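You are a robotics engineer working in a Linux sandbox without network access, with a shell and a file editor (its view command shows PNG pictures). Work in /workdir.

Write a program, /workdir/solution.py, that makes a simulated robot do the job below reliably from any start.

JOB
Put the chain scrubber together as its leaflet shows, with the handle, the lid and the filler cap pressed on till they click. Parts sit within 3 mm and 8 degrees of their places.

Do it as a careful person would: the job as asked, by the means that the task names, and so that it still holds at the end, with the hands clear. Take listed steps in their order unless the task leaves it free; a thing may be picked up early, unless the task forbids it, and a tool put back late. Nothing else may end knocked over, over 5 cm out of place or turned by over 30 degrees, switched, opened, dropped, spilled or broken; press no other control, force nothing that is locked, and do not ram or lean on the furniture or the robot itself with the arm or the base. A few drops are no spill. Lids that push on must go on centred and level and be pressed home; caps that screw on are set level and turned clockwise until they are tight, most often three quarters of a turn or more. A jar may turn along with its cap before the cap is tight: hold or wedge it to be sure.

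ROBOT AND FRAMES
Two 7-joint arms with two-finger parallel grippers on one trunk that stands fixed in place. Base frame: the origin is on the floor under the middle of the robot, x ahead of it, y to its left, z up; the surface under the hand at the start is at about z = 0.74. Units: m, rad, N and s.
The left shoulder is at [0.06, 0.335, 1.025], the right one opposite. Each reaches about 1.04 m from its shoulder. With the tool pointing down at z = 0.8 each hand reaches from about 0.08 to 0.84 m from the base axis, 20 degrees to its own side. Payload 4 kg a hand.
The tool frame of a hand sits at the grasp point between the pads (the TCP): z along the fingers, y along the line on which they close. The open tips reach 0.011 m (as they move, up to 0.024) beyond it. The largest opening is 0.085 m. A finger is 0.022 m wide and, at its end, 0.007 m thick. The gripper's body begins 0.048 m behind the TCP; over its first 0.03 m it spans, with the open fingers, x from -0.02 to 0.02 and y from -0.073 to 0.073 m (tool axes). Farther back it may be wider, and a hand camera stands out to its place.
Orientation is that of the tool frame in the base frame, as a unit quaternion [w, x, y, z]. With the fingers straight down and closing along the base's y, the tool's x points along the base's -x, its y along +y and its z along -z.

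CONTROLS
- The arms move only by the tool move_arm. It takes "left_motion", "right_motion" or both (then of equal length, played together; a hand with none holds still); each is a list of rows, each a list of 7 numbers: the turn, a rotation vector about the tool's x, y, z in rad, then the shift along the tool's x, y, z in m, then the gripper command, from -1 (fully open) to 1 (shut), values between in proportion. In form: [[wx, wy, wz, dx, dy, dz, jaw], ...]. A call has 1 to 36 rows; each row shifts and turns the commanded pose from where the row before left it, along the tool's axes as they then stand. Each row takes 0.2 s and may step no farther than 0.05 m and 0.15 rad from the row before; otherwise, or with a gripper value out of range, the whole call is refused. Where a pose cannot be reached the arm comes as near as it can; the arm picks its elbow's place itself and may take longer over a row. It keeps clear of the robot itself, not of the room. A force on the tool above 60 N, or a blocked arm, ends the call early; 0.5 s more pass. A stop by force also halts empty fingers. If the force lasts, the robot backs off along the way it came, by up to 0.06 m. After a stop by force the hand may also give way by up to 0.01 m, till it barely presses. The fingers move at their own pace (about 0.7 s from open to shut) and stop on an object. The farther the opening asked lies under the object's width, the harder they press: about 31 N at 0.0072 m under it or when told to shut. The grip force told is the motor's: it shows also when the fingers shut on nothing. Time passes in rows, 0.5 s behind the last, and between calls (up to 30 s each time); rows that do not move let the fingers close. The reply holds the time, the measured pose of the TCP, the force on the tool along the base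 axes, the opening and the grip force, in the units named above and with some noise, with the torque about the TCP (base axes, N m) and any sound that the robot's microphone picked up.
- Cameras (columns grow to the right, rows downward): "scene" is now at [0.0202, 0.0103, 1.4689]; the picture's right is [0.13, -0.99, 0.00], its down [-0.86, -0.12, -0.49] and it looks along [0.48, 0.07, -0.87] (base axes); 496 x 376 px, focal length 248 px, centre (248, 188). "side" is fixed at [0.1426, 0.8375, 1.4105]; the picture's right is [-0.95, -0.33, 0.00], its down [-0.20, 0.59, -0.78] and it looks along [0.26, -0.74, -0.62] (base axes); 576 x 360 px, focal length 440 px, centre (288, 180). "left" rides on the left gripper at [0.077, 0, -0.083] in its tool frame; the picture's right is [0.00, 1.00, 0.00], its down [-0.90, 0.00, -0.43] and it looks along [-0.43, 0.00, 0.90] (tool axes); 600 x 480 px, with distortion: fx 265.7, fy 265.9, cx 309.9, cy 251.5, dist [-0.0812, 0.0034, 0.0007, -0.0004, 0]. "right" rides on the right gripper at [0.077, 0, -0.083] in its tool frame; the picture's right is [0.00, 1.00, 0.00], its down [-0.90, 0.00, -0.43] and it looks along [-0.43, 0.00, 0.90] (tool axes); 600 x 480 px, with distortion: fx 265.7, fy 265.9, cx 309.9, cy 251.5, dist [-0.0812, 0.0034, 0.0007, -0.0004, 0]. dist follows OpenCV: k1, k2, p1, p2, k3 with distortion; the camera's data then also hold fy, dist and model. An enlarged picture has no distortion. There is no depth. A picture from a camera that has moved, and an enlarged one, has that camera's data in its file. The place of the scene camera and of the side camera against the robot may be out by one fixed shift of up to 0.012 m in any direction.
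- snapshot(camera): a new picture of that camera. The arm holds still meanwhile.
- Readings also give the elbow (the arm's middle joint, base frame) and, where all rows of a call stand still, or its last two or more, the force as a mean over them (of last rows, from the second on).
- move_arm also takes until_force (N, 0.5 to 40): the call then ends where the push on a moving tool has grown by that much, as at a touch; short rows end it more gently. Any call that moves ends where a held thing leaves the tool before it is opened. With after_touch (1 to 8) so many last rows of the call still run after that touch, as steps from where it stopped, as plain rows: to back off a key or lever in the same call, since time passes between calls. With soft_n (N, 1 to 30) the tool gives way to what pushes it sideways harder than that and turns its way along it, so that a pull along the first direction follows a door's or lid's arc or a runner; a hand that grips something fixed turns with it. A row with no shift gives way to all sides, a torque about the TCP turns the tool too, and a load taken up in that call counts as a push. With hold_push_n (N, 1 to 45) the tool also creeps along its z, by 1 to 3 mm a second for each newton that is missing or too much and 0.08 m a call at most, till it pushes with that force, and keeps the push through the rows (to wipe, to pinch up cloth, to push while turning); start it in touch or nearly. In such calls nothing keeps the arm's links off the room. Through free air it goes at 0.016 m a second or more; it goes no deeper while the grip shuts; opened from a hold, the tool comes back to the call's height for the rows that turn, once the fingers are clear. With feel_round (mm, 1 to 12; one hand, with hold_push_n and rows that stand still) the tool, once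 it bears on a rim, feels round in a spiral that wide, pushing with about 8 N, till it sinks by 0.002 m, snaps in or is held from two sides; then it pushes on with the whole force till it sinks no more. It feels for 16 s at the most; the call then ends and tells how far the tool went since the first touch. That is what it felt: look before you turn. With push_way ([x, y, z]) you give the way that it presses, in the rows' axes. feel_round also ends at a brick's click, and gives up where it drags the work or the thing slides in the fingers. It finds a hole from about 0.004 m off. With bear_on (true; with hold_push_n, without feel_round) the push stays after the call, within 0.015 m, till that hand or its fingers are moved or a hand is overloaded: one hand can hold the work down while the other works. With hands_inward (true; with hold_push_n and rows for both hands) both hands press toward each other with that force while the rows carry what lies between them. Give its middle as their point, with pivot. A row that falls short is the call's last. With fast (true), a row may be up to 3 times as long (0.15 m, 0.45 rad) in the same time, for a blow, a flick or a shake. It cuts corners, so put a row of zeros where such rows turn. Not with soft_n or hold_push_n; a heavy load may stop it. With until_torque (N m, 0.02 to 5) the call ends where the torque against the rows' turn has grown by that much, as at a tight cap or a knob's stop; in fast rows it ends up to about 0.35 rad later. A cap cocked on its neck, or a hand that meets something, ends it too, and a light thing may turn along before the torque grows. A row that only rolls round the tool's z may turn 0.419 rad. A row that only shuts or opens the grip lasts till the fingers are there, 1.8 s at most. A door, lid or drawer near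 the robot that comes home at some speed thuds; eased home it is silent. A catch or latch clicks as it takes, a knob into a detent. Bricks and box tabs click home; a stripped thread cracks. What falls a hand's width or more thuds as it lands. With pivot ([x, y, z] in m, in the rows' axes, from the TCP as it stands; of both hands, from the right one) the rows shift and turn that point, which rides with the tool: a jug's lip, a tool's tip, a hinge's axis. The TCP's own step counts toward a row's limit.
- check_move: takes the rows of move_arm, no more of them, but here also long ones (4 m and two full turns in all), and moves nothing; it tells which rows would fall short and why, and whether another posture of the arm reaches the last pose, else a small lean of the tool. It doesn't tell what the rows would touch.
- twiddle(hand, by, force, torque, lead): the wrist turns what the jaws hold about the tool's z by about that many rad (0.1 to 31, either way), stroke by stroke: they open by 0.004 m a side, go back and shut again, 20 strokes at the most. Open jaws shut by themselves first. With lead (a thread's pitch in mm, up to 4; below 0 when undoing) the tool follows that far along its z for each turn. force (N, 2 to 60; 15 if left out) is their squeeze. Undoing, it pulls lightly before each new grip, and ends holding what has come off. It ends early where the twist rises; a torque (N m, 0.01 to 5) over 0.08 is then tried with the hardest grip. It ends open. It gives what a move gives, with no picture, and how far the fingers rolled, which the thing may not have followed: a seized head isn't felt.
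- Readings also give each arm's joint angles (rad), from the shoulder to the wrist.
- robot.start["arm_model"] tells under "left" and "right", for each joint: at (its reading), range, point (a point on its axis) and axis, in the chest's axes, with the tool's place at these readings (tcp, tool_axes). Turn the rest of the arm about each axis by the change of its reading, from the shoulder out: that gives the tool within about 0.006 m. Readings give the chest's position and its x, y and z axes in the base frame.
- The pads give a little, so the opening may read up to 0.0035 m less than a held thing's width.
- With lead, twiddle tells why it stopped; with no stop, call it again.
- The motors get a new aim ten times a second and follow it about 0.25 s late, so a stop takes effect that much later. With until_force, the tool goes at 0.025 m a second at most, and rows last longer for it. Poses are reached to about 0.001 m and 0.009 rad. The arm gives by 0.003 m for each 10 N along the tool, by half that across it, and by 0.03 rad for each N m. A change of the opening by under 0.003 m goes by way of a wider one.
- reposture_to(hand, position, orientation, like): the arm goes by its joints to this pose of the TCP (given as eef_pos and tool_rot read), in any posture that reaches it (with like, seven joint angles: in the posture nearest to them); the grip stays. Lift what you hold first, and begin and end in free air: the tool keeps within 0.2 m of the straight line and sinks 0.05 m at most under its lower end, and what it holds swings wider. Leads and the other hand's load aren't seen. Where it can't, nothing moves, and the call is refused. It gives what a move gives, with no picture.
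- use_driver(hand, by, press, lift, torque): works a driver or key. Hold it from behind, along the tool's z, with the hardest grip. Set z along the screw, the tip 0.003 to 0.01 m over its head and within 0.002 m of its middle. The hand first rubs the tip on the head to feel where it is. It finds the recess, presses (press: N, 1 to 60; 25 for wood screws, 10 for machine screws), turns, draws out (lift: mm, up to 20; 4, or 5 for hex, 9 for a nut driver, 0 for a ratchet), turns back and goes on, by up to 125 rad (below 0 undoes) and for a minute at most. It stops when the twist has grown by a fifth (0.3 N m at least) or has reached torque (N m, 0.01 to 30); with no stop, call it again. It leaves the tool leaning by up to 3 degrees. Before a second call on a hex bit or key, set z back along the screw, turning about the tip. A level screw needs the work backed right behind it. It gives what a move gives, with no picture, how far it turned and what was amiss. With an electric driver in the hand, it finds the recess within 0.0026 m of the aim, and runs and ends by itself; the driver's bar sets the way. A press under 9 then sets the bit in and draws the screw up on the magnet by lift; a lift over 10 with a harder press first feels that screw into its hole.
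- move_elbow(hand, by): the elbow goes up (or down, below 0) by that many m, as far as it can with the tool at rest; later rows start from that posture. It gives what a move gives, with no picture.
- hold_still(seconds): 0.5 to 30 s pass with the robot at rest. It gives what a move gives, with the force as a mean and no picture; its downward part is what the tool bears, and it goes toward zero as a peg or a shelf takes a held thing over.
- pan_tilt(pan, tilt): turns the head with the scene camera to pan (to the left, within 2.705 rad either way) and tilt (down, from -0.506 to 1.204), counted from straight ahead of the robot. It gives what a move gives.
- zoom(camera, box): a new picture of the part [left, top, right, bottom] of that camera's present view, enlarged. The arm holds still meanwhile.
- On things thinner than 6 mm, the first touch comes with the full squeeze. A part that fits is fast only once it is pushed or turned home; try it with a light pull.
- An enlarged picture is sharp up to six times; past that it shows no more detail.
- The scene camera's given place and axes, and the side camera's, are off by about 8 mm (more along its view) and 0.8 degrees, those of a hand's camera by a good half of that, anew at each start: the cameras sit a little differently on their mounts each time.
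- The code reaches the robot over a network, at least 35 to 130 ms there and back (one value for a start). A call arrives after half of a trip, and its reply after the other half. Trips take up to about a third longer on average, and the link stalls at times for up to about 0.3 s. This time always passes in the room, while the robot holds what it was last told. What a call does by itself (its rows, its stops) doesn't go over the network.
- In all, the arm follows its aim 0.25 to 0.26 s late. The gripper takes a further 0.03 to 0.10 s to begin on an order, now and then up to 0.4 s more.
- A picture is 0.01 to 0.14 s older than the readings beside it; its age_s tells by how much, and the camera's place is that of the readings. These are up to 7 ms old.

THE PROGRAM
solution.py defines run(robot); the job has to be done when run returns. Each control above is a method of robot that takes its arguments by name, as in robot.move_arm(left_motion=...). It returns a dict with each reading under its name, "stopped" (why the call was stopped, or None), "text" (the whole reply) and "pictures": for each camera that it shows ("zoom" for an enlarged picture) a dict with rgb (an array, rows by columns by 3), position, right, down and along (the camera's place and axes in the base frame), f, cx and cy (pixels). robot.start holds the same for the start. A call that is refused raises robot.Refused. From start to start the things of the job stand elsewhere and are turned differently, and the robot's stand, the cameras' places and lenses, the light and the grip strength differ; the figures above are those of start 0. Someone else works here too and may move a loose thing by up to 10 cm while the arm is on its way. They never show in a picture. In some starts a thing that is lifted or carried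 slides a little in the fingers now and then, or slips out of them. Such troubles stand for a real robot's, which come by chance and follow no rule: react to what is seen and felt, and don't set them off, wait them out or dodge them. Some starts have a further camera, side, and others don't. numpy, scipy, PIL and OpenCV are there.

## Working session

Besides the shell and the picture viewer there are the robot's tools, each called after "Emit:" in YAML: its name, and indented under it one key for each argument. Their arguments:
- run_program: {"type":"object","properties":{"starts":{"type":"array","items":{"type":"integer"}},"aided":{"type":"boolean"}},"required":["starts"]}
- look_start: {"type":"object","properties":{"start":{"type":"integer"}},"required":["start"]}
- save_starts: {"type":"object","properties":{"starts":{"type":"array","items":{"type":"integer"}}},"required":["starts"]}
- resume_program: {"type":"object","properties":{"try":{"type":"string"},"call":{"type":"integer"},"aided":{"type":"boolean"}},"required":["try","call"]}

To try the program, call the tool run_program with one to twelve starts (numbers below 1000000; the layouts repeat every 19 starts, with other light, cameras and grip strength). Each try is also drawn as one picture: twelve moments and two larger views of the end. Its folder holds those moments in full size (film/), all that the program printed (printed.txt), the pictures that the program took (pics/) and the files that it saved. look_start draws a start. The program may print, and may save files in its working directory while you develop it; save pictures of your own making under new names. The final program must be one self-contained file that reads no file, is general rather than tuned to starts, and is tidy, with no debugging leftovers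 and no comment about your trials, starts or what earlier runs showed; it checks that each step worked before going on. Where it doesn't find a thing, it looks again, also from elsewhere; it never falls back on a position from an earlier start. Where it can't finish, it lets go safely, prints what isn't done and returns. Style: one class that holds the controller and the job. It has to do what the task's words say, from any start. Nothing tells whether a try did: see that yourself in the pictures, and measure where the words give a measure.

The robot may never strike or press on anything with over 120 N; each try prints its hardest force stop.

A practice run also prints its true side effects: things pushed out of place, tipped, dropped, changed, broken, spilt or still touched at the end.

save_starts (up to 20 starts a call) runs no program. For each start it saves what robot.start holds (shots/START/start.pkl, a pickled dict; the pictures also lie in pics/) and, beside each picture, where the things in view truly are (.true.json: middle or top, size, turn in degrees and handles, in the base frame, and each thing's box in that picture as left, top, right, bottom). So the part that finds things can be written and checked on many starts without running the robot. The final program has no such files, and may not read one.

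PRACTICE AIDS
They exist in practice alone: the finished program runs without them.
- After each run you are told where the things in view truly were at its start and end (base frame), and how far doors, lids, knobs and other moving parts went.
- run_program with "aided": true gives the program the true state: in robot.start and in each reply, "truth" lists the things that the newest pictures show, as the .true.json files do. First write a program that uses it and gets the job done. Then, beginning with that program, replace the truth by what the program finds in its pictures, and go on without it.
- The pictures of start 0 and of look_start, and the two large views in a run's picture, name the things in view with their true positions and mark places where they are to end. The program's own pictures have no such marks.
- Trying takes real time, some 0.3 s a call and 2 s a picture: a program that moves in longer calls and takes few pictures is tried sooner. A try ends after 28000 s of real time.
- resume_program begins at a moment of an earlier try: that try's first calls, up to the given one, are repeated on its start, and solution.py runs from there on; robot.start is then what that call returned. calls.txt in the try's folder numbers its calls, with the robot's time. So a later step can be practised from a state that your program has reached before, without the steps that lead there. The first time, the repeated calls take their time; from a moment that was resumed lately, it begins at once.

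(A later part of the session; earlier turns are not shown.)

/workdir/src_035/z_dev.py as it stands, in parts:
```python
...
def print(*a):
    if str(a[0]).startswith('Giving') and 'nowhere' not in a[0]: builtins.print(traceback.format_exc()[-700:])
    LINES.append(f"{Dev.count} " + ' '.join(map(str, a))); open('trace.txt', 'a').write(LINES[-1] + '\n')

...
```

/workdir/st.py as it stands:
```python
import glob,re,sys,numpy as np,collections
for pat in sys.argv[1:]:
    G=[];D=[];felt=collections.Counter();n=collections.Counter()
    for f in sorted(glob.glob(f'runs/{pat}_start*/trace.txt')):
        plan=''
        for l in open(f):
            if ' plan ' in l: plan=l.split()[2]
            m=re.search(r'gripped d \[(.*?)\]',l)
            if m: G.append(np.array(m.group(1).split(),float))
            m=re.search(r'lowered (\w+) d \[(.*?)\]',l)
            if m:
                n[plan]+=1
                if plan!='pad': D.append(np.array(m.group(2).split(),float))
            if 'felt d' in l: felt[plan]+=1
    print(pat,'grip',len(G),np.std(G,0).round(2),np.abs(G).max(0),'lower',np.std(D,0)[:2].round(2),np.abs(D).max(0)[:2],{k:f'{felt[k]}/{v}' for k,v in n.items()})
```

Emit:
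run_program:
  starts: [300,301,302,303,304,305,306,307,308,309,310,311]

```text
start 300: the program ran to its end; ended at 575 s after 330 calls; force stops 0; side effects: none; picture: runs/035_start300/film.png
truly, at the start (base frame, m): scrubber body middle [0.36, 0.103, 0.766], turned 65.0 degrees; brush wheel middle [0.442, 0.376, 0.765], turned -87.0 degrees; brush wheel middle [0.446, 0.308, 0.765], turned -87.0 degrees; guide roller middle [0.449, 0.25, 0.765], turned -87.0 degrees; side brush middle [0.337, 0.314, 0.75], turned 44.0 degrees; side brush middle [0.343, 0.477, 0.75], turned -22.0 degrees; wiper pad middle [0.374, 0.371, 0.754], turned -61.0 degrees; swarf magnet middle [0.389, 0.424, 0.751], turned 4.0 degrees; scrubber handle middle [0.306, -0.137, 0.76], turned -177.0 degrees; scrubber lid middle [0.443, -0.097, 0.751], turned -76.0 degrees; filler cap middle [0.351, -0.04, 0.748], turned -68.0 degrees; leaflet middle [0.6, 0.055, 0.873], turned -90.0 degrees; scrap tray middle [0.383, 0.565, 0.754], turned -90.0 degrees; brush stand middle [0.445, 0.316, 0.754], turned -87.0 degrees; new gear middle [0.433, 0.655, 0.746], turned -90.0 degrees; leaflet middle [0.594, 0.77, 0.873], turned -90.0 degrees
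truly, at the end (base frame, m): scrubber body middle [0.358, 0.101, 0.766], turned 64.0 degrees; brush wheel middle [0.375, 0.131, 0.771], turned -116.0 degrees; brush wheel middle [0.359, 0.097, 0.771], turned -116.0 degrees; guide roller middle [0.387, 0.155, 0.778], turned -116.0 degrees; side brush middle [0.354, 0.064, 0.776], turned 26.0 degrees; side brush middle [0.336, 0.072, 0.776], turned -67.0 degrees; wiper pad middle [0.334, 0.045, 0.776], turned -117.0 degrees; swarf magnet middle [0.331, 0.113, 0.755], turned 64.0 degrees; scrubber handle middle [0.429, 0.067, 0.773], turned 65.0 degrees; scrubber lid middle [0.36, 0.1, 0.798], turned -115.0 degrees; filler cap middle [0.36, 0.1, 0.812], turned -64.0 degrees; scrap tray middle [0.383, 0.565, 0.754], turned -90.0 degrees; new gear middle [0.433, 0.655, 0.746], turned -90.0 degrees; leaflet middle [0.594, 0.77, 0.873], turned -90.0 degrees; brush stand middle [0.445, 0.316, 0.754], turned -87.0 degrees

start 301: the program ran to its end; ended at 566 s after 326 calls; force stops 0; side effects: none; picture: runs/035_start301/film.png
truly, at the start (base frame, m): scrubber body middle [0.403, -0.039, 0.766], turned 169.0 degrees; brush wheel middle [0.488, 0.317, 0.765], turned -90.0 degrees; brush wheel middle [0.488, 0.249, 0.765], turned -90.0 degrees; guide roller middle [0.488, 0.191, 0.765], turned -90.0 degrees; side brush middle [0.426, 0.069, 0.75], turned 85.0 degrees; side brush middle [0.34, 0.411, 0.75], turned 42.0 degrees; wiper pad middle [0.592, 0.344, 0.754], turned -98.0 degrees; swarf magnet middle [0.443, 0.371, 0.751], turned -64.0 degrees; scrubber handle middle [0.644, -0.261, 0.76], turned 142.0 degrees; scrubber lid middle [0.426, -0.257, 0.751], turned 162.0 degrees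; filler cap middle [0.498, 0.088, 0.748], turned 154.0 degrees; brush stand middle [0.488, 0.257, 0.754], turned -90.0 degrees; leaflet middle [0.636, 0.059, 0.873], turned -87.0 degrees; scrap tray middle [0.433, 0.515, 0.754], turned -90.0 degrees; new gear middle [0.483, 0.605, 0.746], turned -90.0 degrees
truly, at the end (base frame, m): scrubber body middle [0.403, -0.042, 0.766], turned 169.0 degrees; brush wheel middle [0.407, -0.041, 0.771], turned 168.0 degrees; brush wheel middle [0.37, -0.033, 0.771], turned 169.0 degrees; guide roller middle [0.343, -0.028, 0.778], turned 169.0 degrees; side brush middle [0.435, -0.056, 0.776], turned 77.0 degrees; side brush middle [0.439, -0.037, 0.776], turned -21.0 degrees; wiper pad middle [0.462, -0.052, 0.776], turned 169.0 degrees; swarf magnet middle [0.397, -0.071, 0.755], turned 169.0 degrees; scrubber handle middle [0.418, 0.035, 0.773], turned 169.0 degrees; scrubber lid middle [0.403, -0.039, 0.799], turned 169.0 degrees; filler cap middle [0.404, -0.04, 0.814], turned 144.0 degrees; new gear middle [0.483, 0.605, 0.746], turned -90.0 degrees; scrap tray middle [0.433, 0.515, 0.754], turned -90.0 degrees; leaflet middle [0.643, 0.72, 0.873], turned -90.0 degrees

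start 302: the program ran to its end; ended at 581 s after 328 calls; force stops 0; side effects: none; picture: runs/035_start302/film.png
truly, at the start (base frame, m): scrubber body middle [0.4, 0.117, 0.766], turned -95.0 degrees; brush wheel middle [0.448, 0.362, 0.765], turned -91.0 degrees; brush wheel middle [0.448, 0.294, 0.765], turned -91.0 degrees; guide roller middle [0.447, 0.236, 0.765], turned -91.0 degrees; side brush middle [0.514, 0.195, 0.75], turned 164.0 degrees; side brush middle [0.362, 0.232, 0.75], turned -31.0 degrees; wiper pad middle [0.645, 0.361, 0.754], turned 169.0 degrees; swarf magnet middle [0.61, 0.407, 0.751], turned -151.0 degrees; scrubber handle middle [0.504, -0.229, 0.76], turned 98.0 degrees; scrubber lid middle [0.437, -0.086, 0.751], turned 79.0 degrees; filler cap middle [0.411, -0.203, 0.748], turned 49.0 degrees; brush stand middle [0.448, 0.302, 0.754], turned -91.0 degrees; leaflet middle [0.646, 0.09, 0.873], turned -92.0 degrees; scrap tray middle [0.433, 0.565, 0.754], turned -90.0 degrees; new gear middle [0.483, 0.655, 0.746], turned -90.0 degrees
truly, at the end (base frame, m): scrubber body middle [0.401, 0.119, 0.766], turned -95.0 degrees; brush wheel middle [0.395, 0.085, 0.771], turned -95.0 degrees; brush wheel middle [0.399, 0.122, 0.771], turned -95.0 degrees; guide roller middle [0.393, 0.057, 0.778], turned -95.0 degrees; side brush middle [0.391, 0.155, 0.776], turned 154.0 degrees; side brush middle [0.411, 0.153, 0.776], turned -30.0 degrees; wiper pad middle [0.403, 0.18, 0.776], turned 85.0 degrees; swarf magnet middle [0.431, 0.117, 0.755], turned 85.0 degrees; scrubber handle middle [0.322, 0.125, 0.773], turned -94.0 degrees; scrubber lid middle [0.398, 0.119, 0.798], turned 85.0 degrees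; filler cap middle [0.398, 0.119, 0.812], turned 70.0 degrees; scrap tray middle [0.433, 0.565, 0.754], turned -90.0 degrees; new gear middle [0.483, 0.655, 0.746], turned -90.0 degrees; leaflet middle [0.643, 0.77, 0.873], turned -90.0 degrees; brush stand middle [0.447, 0.302, 0.754], turned -91.0 degrees

start 303: the program ran to its end; ended at 613 s after 344 calls; force stops 0; side effects: none; picture: runs/035_start303/film.png
truly, at the start (base frame, m): scrubber body middle [0.353, -0.179, 0.766], turned 104.0 degrees; brush wheel middle [0.346, 0.208, 0.765], turned -80.0 degrees; brush wheel middle [0.358, 0.141, 0.765], turned -80.0 degrees; guide roller middle [0.368, 0.084, 0.765], turned -80.0 degrees; side brush middle [0.42, 0.354, 0.75], turned -12.0 degrees; side brush middle [0.239, -0.036, 0.75], turned -110.0 degrees; wiper pad middle [0.299, -0.044, 0.754], turned -117.0 degrees; swarf magnet middle [0.282, 0.057, 0.751], turned -165.0 degrees; scrubber handle middle [0.303, -0.379, 0.76], turned -177.0 degrees; scrubber lid middle [0.452, -0.366, 0.751], turned -48.0 degrees; filler cap middle [0.252, -0.241, 0.748], turned 19.0 degrees; leaflet middle [0.537, -0.007, 0.873], turned -89.0 degrees; brush stand middle [0.356, 0.15, 0.754], turned -80.0 degrees
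truly, at the end (base frame, m): scrubber body middle [0.315, -0.144, 0.766], turned 128.0 degrees; brush wheel middle [0.296, -0.115, 0.771], turned -52.0 degrees; brush wheel middle [0.319, -0.145, 0.771], turned -52.0 degrees; guide roller middle [0.28, -0.093, 0.778], turned -53.0 degrees; side brush middle [0.33, -0.176, 0.776], turned -60.0 degrees; side brush middle [0.346, -0.164, 0.776], turned -126.0 degrees; wiper pad middle [0.353, -0.19, 0.776], turned -52.0 degrees; swarf magnet middle [0.292, -0.162, 0.755], turned 128.0 degrees; scrubber handle middle [0.377, -0.095, 0.773], turned 128.0 degrees; scrubber lid middle [0.318, -0.142, 0.799], turned -52.0 degrees; filler cap middle [0.318, -0.142, 0.813], turned 26.0 degrees; leaflet middle [0.543, 0.62, 0.873], turned -90.0 degrees; new gear middle [0.383, 0.505, 0.746], turned -90.0 degrees; scrap tray middle [0.333, 0.415, 0.754], turned -90.0 degrees
240 rearr body [-40.  40.] 0.4

start 304: the program ran to its end; ended at 542 s after 330 calls; force stops 0; side effects: none; picture: runs/035_start304/film.png
truly, at the start (base frame, m): scrubber body middle [0.356, 0.031, 0.766], turned 180.0 degrees; brush wheel middle [0.436, 0.358, 0.765], turned -94.0 degrees; brush wheel middle [0.431, 0.29, 0.765], turned -94.0 degrees; guide roller middle [0.427, 0.232, 0.765], turned -94.0 degrees; side brush middle [0.402, 0.467, 0.75], turned 173.0 degrees; side brush middle [0.445, 0.107, 0.75], turned -120.0 degrees; wiper pad middle [0.397, 0.175, 0.754], turned 22.0 degrees; swarf magnet middle [0.321, 0.39, 0.751], turned -164.0 degrees; scrubber handle middle [0.321, -0.236, 0.76], turned -143.0 degrees; scrubber lid middle [0.383, -0.108, 0.751], turned 27.0 degrees; filler cap middle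 [0.447, 0.151, 0.748], turned 0.0 degrees; brush stand middle [0.432, 0.298, 0.754], turned -94.0 degrees; leaflet middle [0.597, 0.118, 0.873], turned -89.0 degrees; scrap tray middle [0.383, 0.565, 0.754], turned -90.0 degrees; new gear middle [0.433, 0.655, 0.746], turned -90.0 degrees; leaflet middle [0.593, 0.77, 0.873], turned -90.0 degrees
truly, at the end (base frame, m): scrubber body middle [0.357, 0.032, 0.766], turned -180.0 degrees; brush wheel middle [0.36, 0.034, 0.771], turned -179.0 degrees; brush wheel middle [0.322, 0.034, 0.771], turned -179.0 degrees; guide roller middle [0.294, 0.034, 0.778], turned -180.0 degrees; side brush middle [0.392, 0.045, 0.776], turned 109.0 degrees; side brush middle [0.392, 0.025, 0.776], turned -128.0 degrees; wiper pad middle [0.418, 0.036, 0.776], turned 0.0 degrees; swarf magnet middle [0.358, 0.002, 0.755], turned -180.0 degrees; scrubber handle middle [0.356, 0.111, 0.773], turned -179.0 degrees; scrubber lid middle [0.357, 0.034, 0.798], turned 0.0 degrees; filler cap middle [0.357, 0.034, 0.812], turned 2.0 degrees; scrap tray middle [0.383, 0.565, 0.754], turned -90.0 degrees; new gear middle [0.433, 0.655, 0.746], turned -90.0 degrees; leaflet middle [0.593, 0.77, 0.873], turned -90.0 degrees; brush stand middle [0.431, 0.297, 0.754], turned -94.0 degrees

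start 305: the program ran to its end; ended at 581 s after 331 calls; force stops 0; side effects: none; picture: runs/035_start305/film.png
truly, at the start (base frame, m): scrubber body middle [0.402, -0.041, 0.766], turned 7.0 degrees; brush wheel middle [0.493, 0.279, 0.765], turned -89.0 degrees; brush wheel middle [0.495, 0.211, 0.765], turned -89.0 degrees; guide roller middle [0.496, 0.153, 0.765], turned -89.0 degrees; side brush middle [0.35, 0.298, 0.75], turned 120.0 degrees; side brush middle [0.369, 0.155, 0.75], turned -141.0 degrees; wiper pad middle [0.437, 0.404, 0.754], turned -147.0 degrees; swarf magnet middle [0.408, 0.132, 0.751], turned -92.0 degrees; scrubber handle middle [0.423, -0.224, 0.76], turned -108.0 degrees; scrubber lid middle [0.59, -0.211, 0.751], turned 160.0 degrees; filler cap middle [0.436, 0.255, 0.748], turned 99.0 degrees; leaflet middle [0.642, 0.089, 0.873], turned -88.0 degrees; scrap tray middle [0.433, 0.515, 0.754], turned -90.0 degrees; brush stand middle [0.494, 0.22, 0.754], turned -89.0 degrees; new gear middle [0.483, 0.605, 0.746], turned -90.0 degrees; leaflet middle [0.643, 0.72, 0.873], turned -90.0 degrees
truly, at the end (base frame, m): scrubber body middle [0.397, -0.042, 0.766], turned 3.0 degrees; brush wheel middle [0.395, -0.045, 0.771], turned -178.0 degrees; brush wheel middle [0.432, -0.042, 0.771], turned -178.0 degrees; guide roller middle [0.459, -0.041, 0.778], turned -177.0 degrees; side brush middle [0.363, -0.056, 0.776], turned 71.0 degrees; side brush middle [0.362, -0.036, 0.776], turned -166.0 degrees; wiper pad middle [0.338, -0.049, 0.776], turned -177.0 degrees; swarf magnet middle [0.395, -0.011, 0.755], turned -176.0 degrees; scrubber handle middle [0.401, -0.12, 0.773], turned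 3.0 degrees; scrubber lid middle [0.397, -0.044, 0.798], turned -177.0 degrees; filler cap middle [0.397, -0.044, 0.813], turned 72.0 degrees; new gear middle [0.483, 0.605, 0.746], turned -90.0 degrees; scrap tray middle [0.433, 0.515, 0.754], turned -90.0 degrees; leaflet middle [0.643, 0.72, 0.873], turned -90.0 degrees

start 306: the program ran to its end; ended at 675 s after 354 calls; force stops 0; side effects: none; picture: runs/035_start306/film.png
truly, at the start (base frame, m): scrubber body middle [0.415, 0.078, 0.766], turned -70.0 degrees; brush wheel middle [0.456, 0.351, 0.765], turned -93.0 degrees; brush wheel middle [0.453, 0.283, 0.765], turned -93.0 degrees; guide roller middle [0.45, 0.225, 0.765], turned -93.0 degrees; side brush middle [0.341, 0.296, 0.75], turned -125.0 degrees; side brush middle [0.362, -0.061, 0.75], turned 166.0 degrees; wiper pad middle [0.369, 0.228, 0.754], turned -115.0 degrees; swarf magnet middle [0.53, 0.299, 0.751], turned 96.0 degrees; scrubber handle middle [0.531, -0.277, 0.76], turned -150.0 degrees; scrubber lid middle [0.43, -0.14, 0.751], turned -83.0 degrees; filler cap middle [0.32, -0.164, 0.748], turned -38.0 degrees; leaflet middle [0.596, 0.036, 0.873], turned -89.0 degrees; brush stand middle [0.453, 0.292, 0.754], turned -93.0 degrees; scrap tray middle [0.383, 0.515, 0.754], turned -90.0 degrees; new gear middle [0.433, 0.605, 0.746], turned -90.0 degrees; leaflet middle [0.593, 0.72, 0.873], turned -90.0 degrees
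truly, at the end (base frame, m): scrubber body middle [0.412, 0.081, 0.766], turned -75.0 degrees; brush wheel middle [0.419, 0.047, 0.771], turned -75.0 degrees; brush wheel middle [0.409, 0.083, 0.771], turned -75.0 degrees; guide roller middle [0.426, 0.021, 0.778], turned -75.0 degrees; side brush middle [0.41, 0.116, 0.776], turned -139.0 degrees; side brush middle [0.391, 0.111, 0.776], turned -175.0 degrees; wiper pad middle [0.395, 0.138, 0.776], turned -75.0 degrees; swarf magnet middle [0.441, 0.089, 0.755], turned -75.0 degrees; scrubber handle middle [0.336, 0.06, 0.773], turned -75.0 degrees; scrubber lid middle [0.409, 0.08, 0.799], turned -75.0 degrees; filler cap middle [0.409, 0.08, 0.813], turned -23.0 degrees; new gear middle [0.433, 0.605, 0.746], turned -90.0 degrees; scrap tray middle [0.383, 0.515, 0.754], turned -90.0 degrees; leaflet middle [0.593, 0.72, 0.873], turned -90.0 degrees
210 rearrange magnet

start 307: the program ran to its end; ended at 654 s after 352 calls; force stops 0; side effects: none; picture: runs/035_start307/film.png
truly, at the start (base frame, m): scrubber body middle [0.285, -0.088, 0.766], turned -34.0 degrees; brush wheel middle [0.37, 0.205, 0.765], turned -80.0 degrees; brush wheel middle [0.382, 0.138, 0.765], turned -80.0 degrees; guide roller middle [0.392, 0.081, 0.765], turned -80.0 degrees; side brush middle [0.23, 0.103, 0.75], turned -7.0 degrees; side brush middle [0.406, -0.042, 0.75], turned 111.0 degrees; wiper pad middle [0.316, 0.029, 0.754], turned 70.0 degrees; swarf magnet middle [0.45, 0.274, 0.751], turned -54.0 degrees; scrubber handle middle [0.3, -0.387, 0.76], turned -137.0 degrees; scrubber lid middle [0.39, -0.284, 0.751], turned 93.0 degrees; filler cap middle [0.402, -0.096, 0.748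], turned 148.0 degrees; leaflet middle [0.542, -0.054, 0.873], turned -91.0 degrees; brush stand middle [0.38, 0.147, 0.754], turned -80.0 degrees; scrap tray middle [0.333, 0.415, 0.754], turned -90.0 degrees; new gear middle [0.383, 0.505, 0.746], turned -90.0 degrees
truly, at the end (base frame, m): scrubber body middle [0.284, -0.09, 0.766], turned -30.0 degrees; brush wheel middle [0.313, -0.11, 0.771], turned -30.0 degrees; brush wheel middle [0.28, -0.091, 0.771], turned -31.0 degrees; guide roller middle [0.336, -0.123, 0.778], turned -30.0 degrees; side brush middle [0.247, -0.083, 0.776], turned -8.0 degrees; side brush middle [0.257, -0.066, 0.776], turned 118.0 degrees; wiper pad middle [0.231, -0.062, 0.776], turned 151.0 degrees; swarf magnet middle [0.299, -0.063, 0.755], turned -30.0 degrees; scrubber handle middle [0.244, -0.158, 0.773], turned -30.0 degrees; scrubber lid middle [0.282, -0.092, 0.798], turned 150.0 degrees; filler cap middle [0.282, -0.092, 0.812], turned 148.0 degrees; leaflet middle [0.543, 0.62, 0.873], turned -90.0 degrees; new gear middle [0.383, 0.505, 0.746], turned -90.0 degrees; scrap tray middle [0.333, 0.415, 0.754], turned -90.0 degrees

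start 308: the program ran to its end; ended at 591 s after 330 calls; force stops 0; side effects: none; picture: runs/035_start308/film.png
truly, at the start (base frame, m): scrubber body middle [0.47, 0.11, 0.766], turned -94.0 degrees; brush wheel middle [0.445, 0.394, 0.765], turned -101.0 degrees; brush wheel middle [0.433, 0.327, 0.765], turned -101.0 degrees; guide roller middle [0.422, 0.27, 0.765], turned -101.0 degrees; side brush middle [0.389, 0.134, 0.75], turned 129.0 degrees; side brush middle [0.352, 0.462, 0.75], turned 83.0 degrees; wiper pad middle [0.348, 0.512, 0.754], turned -83.0 degrees; swarf magnet middle [0.333, 0.355, 0.751], turned 25.0 degrees; scrubber handle middle [0.399, -0.091, 0.76], turned -21.0 degrees; scrubber lid middle [0.478, -0.069, 0.751], turned -95.0 degrees; filler cap middle [0.385, 0.054, 0.748], turned -140.0 degrees; brush stand middle [0.434, 0.336, 0.754], turned -101.0 degrees; leaflet middle [0.639, 0.166, 0.873], turned -87.0 degrees; scrap tray middle [0.433, 0.565, 0.754], turned -90.0 degrees; new gear middle [0.483, 0.655, 0.746], turned -90.0 degrees
truly, at the end (base frame, m): scrubber body middle [0.472, 0.116, 0.766], turned -92.0 degrees; brush wheel middle [0.469, 0.081, 0.771], turned -93.0 degrees; brush wheel middle [0.469, 0.119, 0.771], turned -93.0 degrees; guide roller middle [0.467, 0.054, 0.778], turned -93.0 degrees; side brush middle [0.48, 0.151, 0.776], turned 128.0 degrees; side brush middle [0.461, 0.152, 0.776], turned 49.0 degrees; wiper pad middle [0.472, 0.177, 0.776], turned -92.0 degrees; swarf magnet middle [0.502, 0.115, 0.755], turned 87.0 degrees; scrubber handle middle [0.393, 0.118, 0.773], turned -91.0 degrees; scrubber lid middle [0.47, 0.116, 0.798], turned -92.0 degrees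; filler cap middle [0.47, 0.116, 0.812], turned -142.0 degrees; scrap tray middle [0.433, 0.565, 0.754], turned -90.0 degrees; new gear middle [0.483, 0.655, 0.746], turned -90.0 degrees; leaflet middle [0.643, 0.77, 0.873], turned -90.0 degrees; brush stand middle [0.434, 0.336, 0.754], turned -100.0 degrees

start 309: the program ran to its end; ended at 561 s after 331 calls; force stops 0; side effects: none; picture: runs/035_start309/film.png
truly, at the start (base frame, m): scrubber body middle [0.463, -0.047, 0.766], turned 120.0 degrees; brush wheel middle [0.475, 0.257, 0.765], turned -93.0 degrees; brush wheel middle [0.472, 0.189, 0.765], turned -93.0 degrees; guide roller middle [0.469, 0.131, 0.765], turned -93.0 degrees; side brush middle [0.424, 0.072, 0.75], turned -158.0 degrees; side brush middle [0.469, -0.194, 0.75], turned 9.0 degrees; wiper pad middle [0.542, 0.288, 0.754], turned -115.0 degrees; swarf magnet middle [0.623, 0.209, 0.751], turned -99.0 degrees; scrubber handle middle [0.44, -0.333, 0.76], turned -32.0 degrees; scrubber lid middle [0.537, -0.264, 0.751], turned -90.0 degrees; filler cap middle [0.442, -0.246, 0.748], turned -67.0 degrees; brush stand middle [0.472, 0.197, 0.754], turned -93.0 degrees; leaflet middle [0.685, -0.09, 0.873], turned -88.0 degrees; scrap tray middle [0.483, 0.415, 0.754], turned -90.0 degrees; new gear middle [0.533, 0.505, 0.746], turned -90.0 degrees
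truly, at the end (base frame, m): scrubber body middle [0.464, -0.047, 0.766], turned 120.0 degrees; brush wheel middle [0.448, -0.015, 0.771], turned -60.0 degrees; brush wheel middle [0.467, -0.049, 0.771], turned -60.0 degrees; guide roller middle [0.436, 0.008, 0.778], turned -60.0 degrees; side brush middle [0.475, -0.081, 0.776], turned -164.0 degrees; side brush middle [0.492, -0.072, 0.776], turned 3.0 degrees; wiper pad middle [0.497, -0.099, 0.776], turned 120.0 degrees; swarf magnet middle [0.438, -0.062, 0.755], turned -60.0 degrees; scrubber handle middle [0.532, -0.008, 0.773], turned 120.0 degrees; scrubber lid middle [0.466, -0.046, 0.798], turned -60.0 degrees; filler cap middle [0.466, -0.046, 0.812], turned -37.0 degrees; new gear middle [0.533, 0.505, 0.746], turned -90.0 degrees; scrap tray middle [0.483, 0.415, 0.754], turned -90.0 degrees; leaflet middle [0.693, 0.62, 0.873], turned -90.0 degrees

start 310: the program ran to its end; ended at 676 s after 373 calls; force stops 0; side effects: none; picture: runs/035_start310/film.png
truly, at the start (base frame, m): scrubber body middle [0.36, 0.131, 0.766], turned -92.0 degrees; brush wheel middle [0.37, 0.372, 0.765], turned -83.0 degrees; brush wheel middle [0.378, 0.304, 0.765], turned -83.0 degrees; guide roller middle [0.385, 0.247, 0.765], turned -83.0 degrees; side brush middle [0.443, 0.436, 0.75], turned 132.0 degrees; side brush middle [0.352, -0.015, 0.75], turned 118.0 degrees; wiper pad middle [0.295, 0.334, 0.754], turned -115.0 degrees; swarf magnet middle [0.303, 0.417, 0.751], turned -87.0 degrees; scrubber handle middle [0.258, -0.126, 0.76], turned 125.0 degrees; scrubber lid middle [0.416, -0.138, 0.751], turned -6.0 degrees; filler cap middle [0.31, 0.002, 0.748], turned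 85.0 degrees; leaflet middle [0.544, 0.15, 0.873], turned -90.0 degrees; scrap tray middle [0.333, 0.615, 0.754], turned -90.0 degrees; new gear middle [0.383, 0.705, 0.746], turned -90.0 degrees; brush stand middle [0.377, 0.313, 0.754], turned -83.0 degrees; leaflet middle [0.543, 0.82, 0.873], turned -90.0 degrees
truly, at the end (base frame, m): scrubber body middle [0.357, 0.132, 0.766], turned -88.0 degrees; brush wheel middle [0.356, 0.097, 0.771], turned -88.0 degrees; brush wheel middle [0.355, 0.135, 0.771], turned -87.0 degrees; guide roller middle [0.356, 0.07, 0.778], turned -88.0 degrees; side brush middle [0.343, 0.167, 0.776], turned 65.0 degrees; side brush middle [0.364, 0.167, 0.776], turned 140.0 degrees; wiper pad middle [0.352, 0.192, 0.776], turned -89.0 degrees; swarf magnet middle [0.387, 0.132, 0.755], turned -88.0 degrees; scrubber handle middle [0.279, 0.13, 0.773], turned -88.0 degrees; scrubber lid middle [0.355, 0.132, 0.798], turned 91.0 degrees; filler cap middle [0.355, 0.132, 0.812], turned 87.0 degrees; scrap tray middle [0.333, 0.615, 0.754], turned -90.0 degrees; new gear middle [0.383, 0.705, 0.746], turned -90.0 degrees; leaflet middle [0.543, 0.82, 0.873], turned -90.0 degrees; brush stand middle [0.377, 0.312, 0.754], turned -83.0 degrees
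255 Trouble: the right hand did not arrive (stopped in row 6 (right hand): the held thing left the tool; the commanded pose is now

start 311: the program ran to its end; ended at 576 s after 335 calls; force stops 0; side effects: none; picture: runs/035_start311/film.png
truly, at the start (base frame, m): scrubber body middle [0.323, 0.015, 0.766], turned -160.0 degrees; brush wheel middle [0.315, 0.344, 0.765], turned -73.0 degrees; brush wheel middle [0.334, 0.279, 0.765], turned -73.0 degrees; guide roller middle [0.351, 0.224, 0.765], turned -73.0 degrees; side brush middle [0.286, 0.128, 0.75], turned 41.0 degrees; side brush middle [0.281, -0.133, 0.75], turned -154.0 degrees; wiper pad middle [0.41, 0.478, 0.754], turned 36.0 degrees; swarf magnet middle [0.449, 0.348, 0.751], turned 114.0 degrees; scrubber handle middle [0.419, -0.311, 0.76], turned -123.0 degrees; scrubber lid middle [0.312, -0.213, 0.751], turned -165.0 degrees; filler cap middle [0.352, -0.106, 0.748], turned 103.0 degrees; leaflet middle [0.538, 0.008, 0.873], turned -88.0 degrees; brush stand middle [0.332, 0.287, 0.754], turned -73.0 degrees; scrap tray middle [0.333, 0.515, 0.754], turned -90.0 degrees; new gear middle [0.383, 0.605, 0.746], turned -90.0 degrees; leaflet middle [0.543, 0.72, 0.873], turned -90.0 degrees
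truly, at the end (base frame, m): scrubber body middle [0.324, 0.019, 0.766], turned -160.0 degrees; brush wheel middle [0.327, 0.023, 0.771], turned -160.0 degrees; brush wheel middle [0.291, 0.01, 0.771], turned -160.0 degrees; guide roller middle [0.265, 0.001, 0.778], turned -160.0 degrees; side brush middle [0.353, 0.043, 0.776], turned 30.0 degrees; side brush middle [0.359, 0.024, 0.776], turned -129.0 degrees; wiper pad middle [0.38, 0.042, 0.776], turned 20.0 degrees; swarf magnet middle [0.334, -0.009, 0.755], turned 20.0 degrees; scrubber handle middle [0.298, 0.093, 0.773], turned -160.0 degrees; scrubber lid middle [0.323, 0.022, 0.798], turned -160.0 degrees; filler cap middle [0.323, 0.022, 0.812], turned 124.0 degrees; new gear middle [0.383, 0.605, 0.746], turned -90.0 degrees; leaflet middle [0.543, 0.72, 0.873], turned -90.0 degrees; scrap tray middle [0.333, 0.515, 0.754], turned -90.0 degrees; brush stand middle [0.332, 0.287, 0.754], turned -73.0 degrees
```

```bash
cd /workdir; for s in 300 301 302 303 304 305 306 307 308 309 310 311; do echo "== $s $(grep -c HEARD runs/035_start$s/trace.txt) $(grep HEARD runs/035_start$s/trace.txt | tr '\n' ';') $(tail -1 runs/035_start$s/trace.txt)"; done; cat tr.sh
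```

```text
== 300 3 262 HEARD snap;290 HEARD snap;326 HEARD snap; 330 The chain scrubber is assembled.
== 301 3 259 HEARD snap;288 HEARD snap;322 HEARD snap; 326 The chain scrubber is assembled.
== 302 3 260 HEARD snap;288 HEARD snap;324 HEARD snap; 328 The chain scrubber is assembled.
== 303 3 274 HEARD snap;304 HEARD snap;340 HEARD snap; 344 The chain scrubber is assembled.
== 304 3 261 HEARD snap;289 HEARD snap;325 HEARD snap; 330 The chain scrubber is assembled.
== 305 3 262 HEARD snap;291 HEARD snap;327 HEARD snap; 331 The chain scrubber is assembled.
== 306 3 286 HEARD snap;315 HEARD snap;350 HEARD snap; 354 The chain scrubber is assembled.
== 307 3 281 HEARD snap;309 HEARD snap;347 HEARD snap; 352 The chain scrubber is assembled.
== 308 3 261 HEARD snap;298 HEARD snap;326 HEARD snap; 330 The chain scrubber is assembled.
== 309 3 262 HEARD snap;290 HEARD snap;326 HEARD snap; 331 The chain scrubber is assembled.
== 310 3 292 HEARD snap;327 HEARD snap;369 HEARD snap; 373 The chain scrubber is assembled.
== 311 3 266 HEARD snap;294 HEARD snap;330 HEARD snap; 335 The chain scrubber is assembled.
awk -v a=$2 -v b=$3 '$1>=a && $1<=b' runs/$1/trace.txt | grep -v "REPOST\|FEEL\|next\|bears again" | sed 's/q3,6,7.*//; s/; the commanded.*//; s/  */ /g' | cut -c1-150
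```

View /workdir/runs/035_start310/film.png

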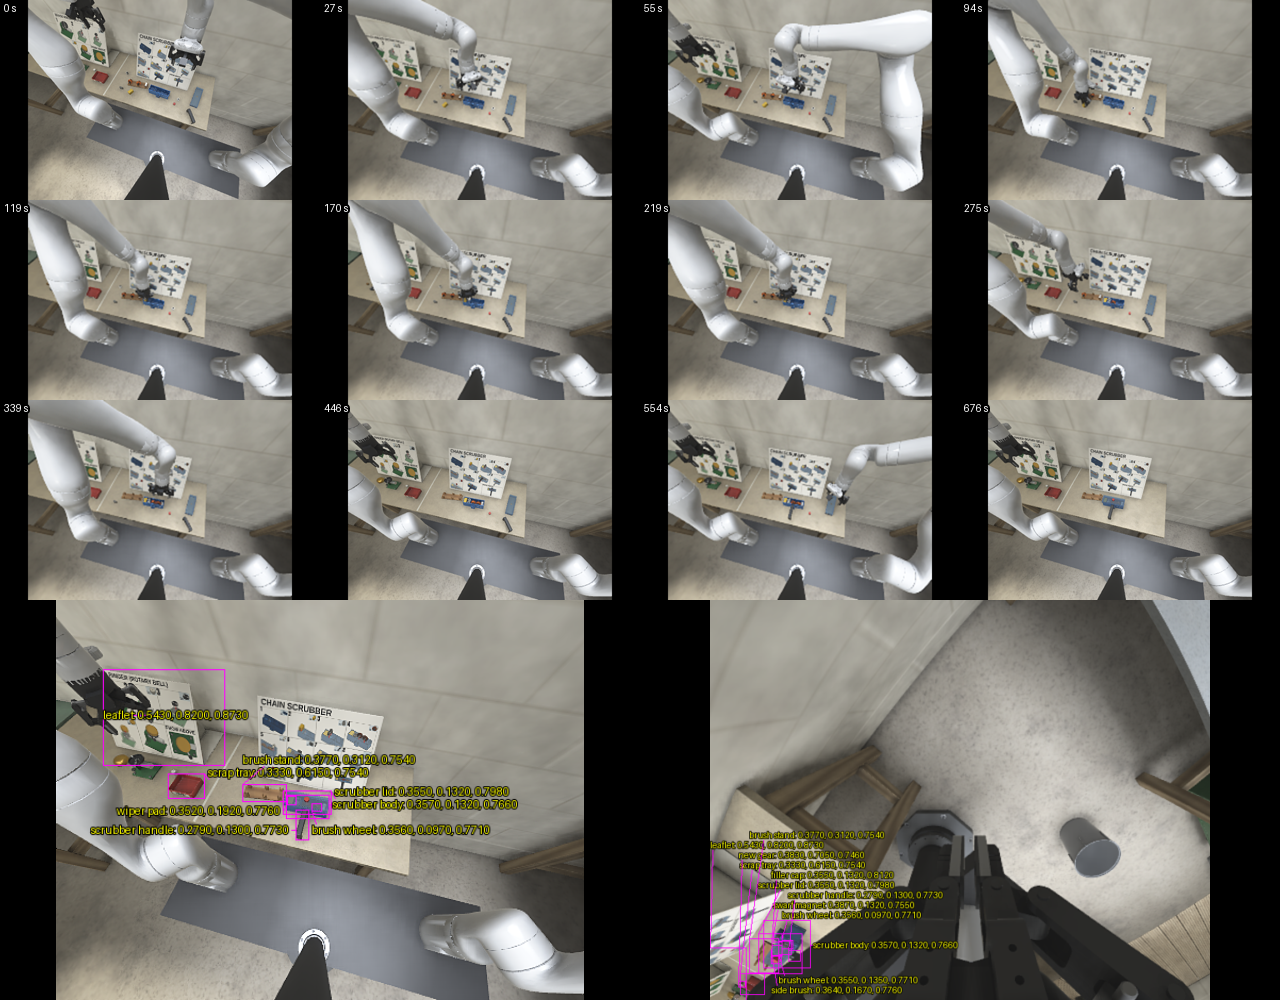

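```bash
cd /workdir && sh tr.sh 035_start310 235 300; echo; sh tr.sh 035_start308 270 330
```

```text
236 pressed magnet False d [-0.1 -0.1 -0.6] F [-0.2, -0.5, 0.5] gap 0.0 
243 inspect handle q0.93 d[1.7 1.8 0.5] 
243 plan handle 3.2 right 0.00 [ 0.257 -0.126] -> handle
247 measure handle q1.00 d[-0. 0.1 0. ] 
249 measure handle q0.92 d[-0.1 -0.1 0. ] 
254 gripped d [-0.3 -0.1 0.4] F [-0.6, -0.3, 0.4] gap 0.0201 
255 STOP stopped in row 6 (right hand): the held thing left the tool
255 SHORT [ 0.5 0.5 -0.4 2.5 0.7 0.3 -0.9] -> [ 0.3 0.3 -0.7 2.4 0.4 0.5 -0.6] [ 0.23 -0.15 0.85] [ 0. 0. -1.] 0.29 0.50 -0.24 
255 Trouble: the right hand did not arrive (stopped in row 6 (right hand): the held thing left the tool
265 stock body 0.91 ; handle 0.90 ; lid 0.95 ; cap 0.64 ; stand 0.73 ; tray 0.66 ;
271 inspect handle q0.93 d[1.7 1.7 0.3] 
271 plan handle 3.4 right 0.00 [ 0.256 -0.127] -> handle
275 measure handle q1.00 d[0.1 0.3 0. ] 
277 measure handle q0.89 d[ 0.1 -0.2 0. ] 
282 gripped d [-0.6 -0.2 0.5] F [0.3, 0.9, -0.7] gap 0.0202 
284 held handle q0.97 d[ 0.1 -0.1 -0.3] 
286 measure body q0.96 d[0.7 0. 0. ] 
287 held handle q0.76 d[ 0. -0.1 -4.3] 
291 lowered True d [-0.4 0.9 17.3] F [0.9, 1.2, 0.8] gap 0.0202 
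292 HEARD snap
292 felt d [-2.9 0.6 -4.3] F [-0.2, -0.6, 0.4] gap 0.0202 
296 measure body q0.95 d[-2.3 0.3 0. ] 
300 pressed handle True d [-0.2 -0.4 -0.4] F [-0.2, -0.3, 0.9] gap 0.0001 

270 plan lid 0.6 right 0.00 [ 0.477 -0.069] -> lid
272 measure lid q1.00 d[0.2 0.7 0. ] 
274 measure lid q1.00 d[ 0.1 -0.3 0. ] 
279 gripped d [-0.4 0.2 -0.6] F [0.5, -0.5, 0.5] gap 0.0523 
281 held lid q0.91 d[-0. 0. 0.1] 
283 measure body q1.00 d[-0.1 -0.1 0. ] 
284 held lid q0.92 d[-0. -0. -0.] 
288 lowered True d [-0.5 -0.8 0.8] F [0.9, -0.1, 1.3] gap 0.0523 
293 measure closed body q0.84 d[0. 0. 0.] 
298 HEARD snap
298 pressed lid True d [-1. 0.3 -0.8] F [-0.6, -1.2, 0.6] gap 0.0001 
299 plan cap 8.4 right 0.00 [0.383 0.053] -> cap
301 measure cap q0.91 d[1.5 0.6 0. ] 
303 measure cap q1.00 d[ 0.1 -0.1 0. ] 
308 gripped d [ 0.4 -0.5 -1.4] F [-0.1, 0.8, -0.5] gap 0.018 
310 held cap q1.00 d[ 0. -0. 0.] 
312 measure closed body q0.91 d[1.1 0.9 0. ] 
313 held cap q1.00 d[-0. 0. -0.] 
317 lowered False d [-0.5 0.2 4.2] F [0.9, -0.1, -0.6] gap 0.018 
321 measure closed body q0.94 d[-0.2 -0.4 0. ] 
326 HEARD snap
326 pressed cap True d [ 0.6 0.7 -0.7] F [-0.8, 0.3, 0.7] gap 0.0 
330 The chain scrubber is assembled.
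```

```bash
cd /workdir && python3 st.py 035; grep -h "pressed" runs/035_*/trace.txt | awk '{print $3}' | sort | uniq -c; grep -h "pressed" runs/035_*/trace.txt | python3 -c "
import sys,re,collections
d=collections.defaultdict(list)
for l in sys.stdin:
    m=re.search(r'pressed (\w+) \w+ d \[(.*?)\]',l); d[m.group(1)].append(float(m.group(2).split()[2]))
for k,v in d.items(): print(k, sorted(v))
"
```

```text
035 grip 123 [0.55 0.6  0.63] [2.2 2.  1.5] lower [0.67 0.59] [2.1 1.9] {'pad': '1/12', 'brush': '8/24', 'wheel': '1/24', 'roller': '1/12', 'magnet': '7/12', 'handle': '3/12', 'lid': '2/12', 'cap': '0/12'}
     24 brush
     12 cap
     12 handle
     12 lid
     12 magnet
     12 pad
     12 roller
     24 wheel
pad [-0.7, -0.6, -0.6, -0.6, -0.5, -0.5, -0.5, -0.5, -0.5, -0.5, -0.4, -0.4]
brush [-0.8, -0.7, -0.6, -0.6, -0.6, -0.6, -0.6, -0.6, -0.6, -0.5, -0.5, -0.5, -0.5, -0.5, -0.5, -0.5, -0.5, -0.4, -0.4, -0.4, -0.4, -0.4, -0.3, -0.3]
wheel [-0.9, -0.9, -0.9, -0.8, -0.8, -0.8, -0.8, -0.8, -0.8, -0.8, -0.8, -0.7, -0.7, -0.7, -0.7, -0.7, -0.6, -0.6, -0.6, -0.6, -0.6, -0.5, -0.5, -0.5]
roller [-1.0, -0.9, -0.9, -0.9, -0.7, -0.7, -0.7, -0.6, -0.6, -0.5, -0.5, -0.5]
magnet [-0.6, -0.6, -0.6, -0.6, -0.5, -0.5, -0.5, -0.5, -0.5, -0.4, -0.4, -0.3]
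handle [-0.5, -0.4, -0.4, -0.4, -0.4, -0.4, -0.3, -0.3, -0.3, -0.3, -0.1, -0.1]
lid [-0.9, -0.8, -0.8, -0.8, -0.8, -0.8, -0.7, -0.7, -0.6, 0.2, 0.5, 0.7]
cap [-0.9, -0.9, -0.8, -0.7, -0.7, -0.6, -0.6, -0.6, 0.3, 0.3, 0.5, 1.7]
```

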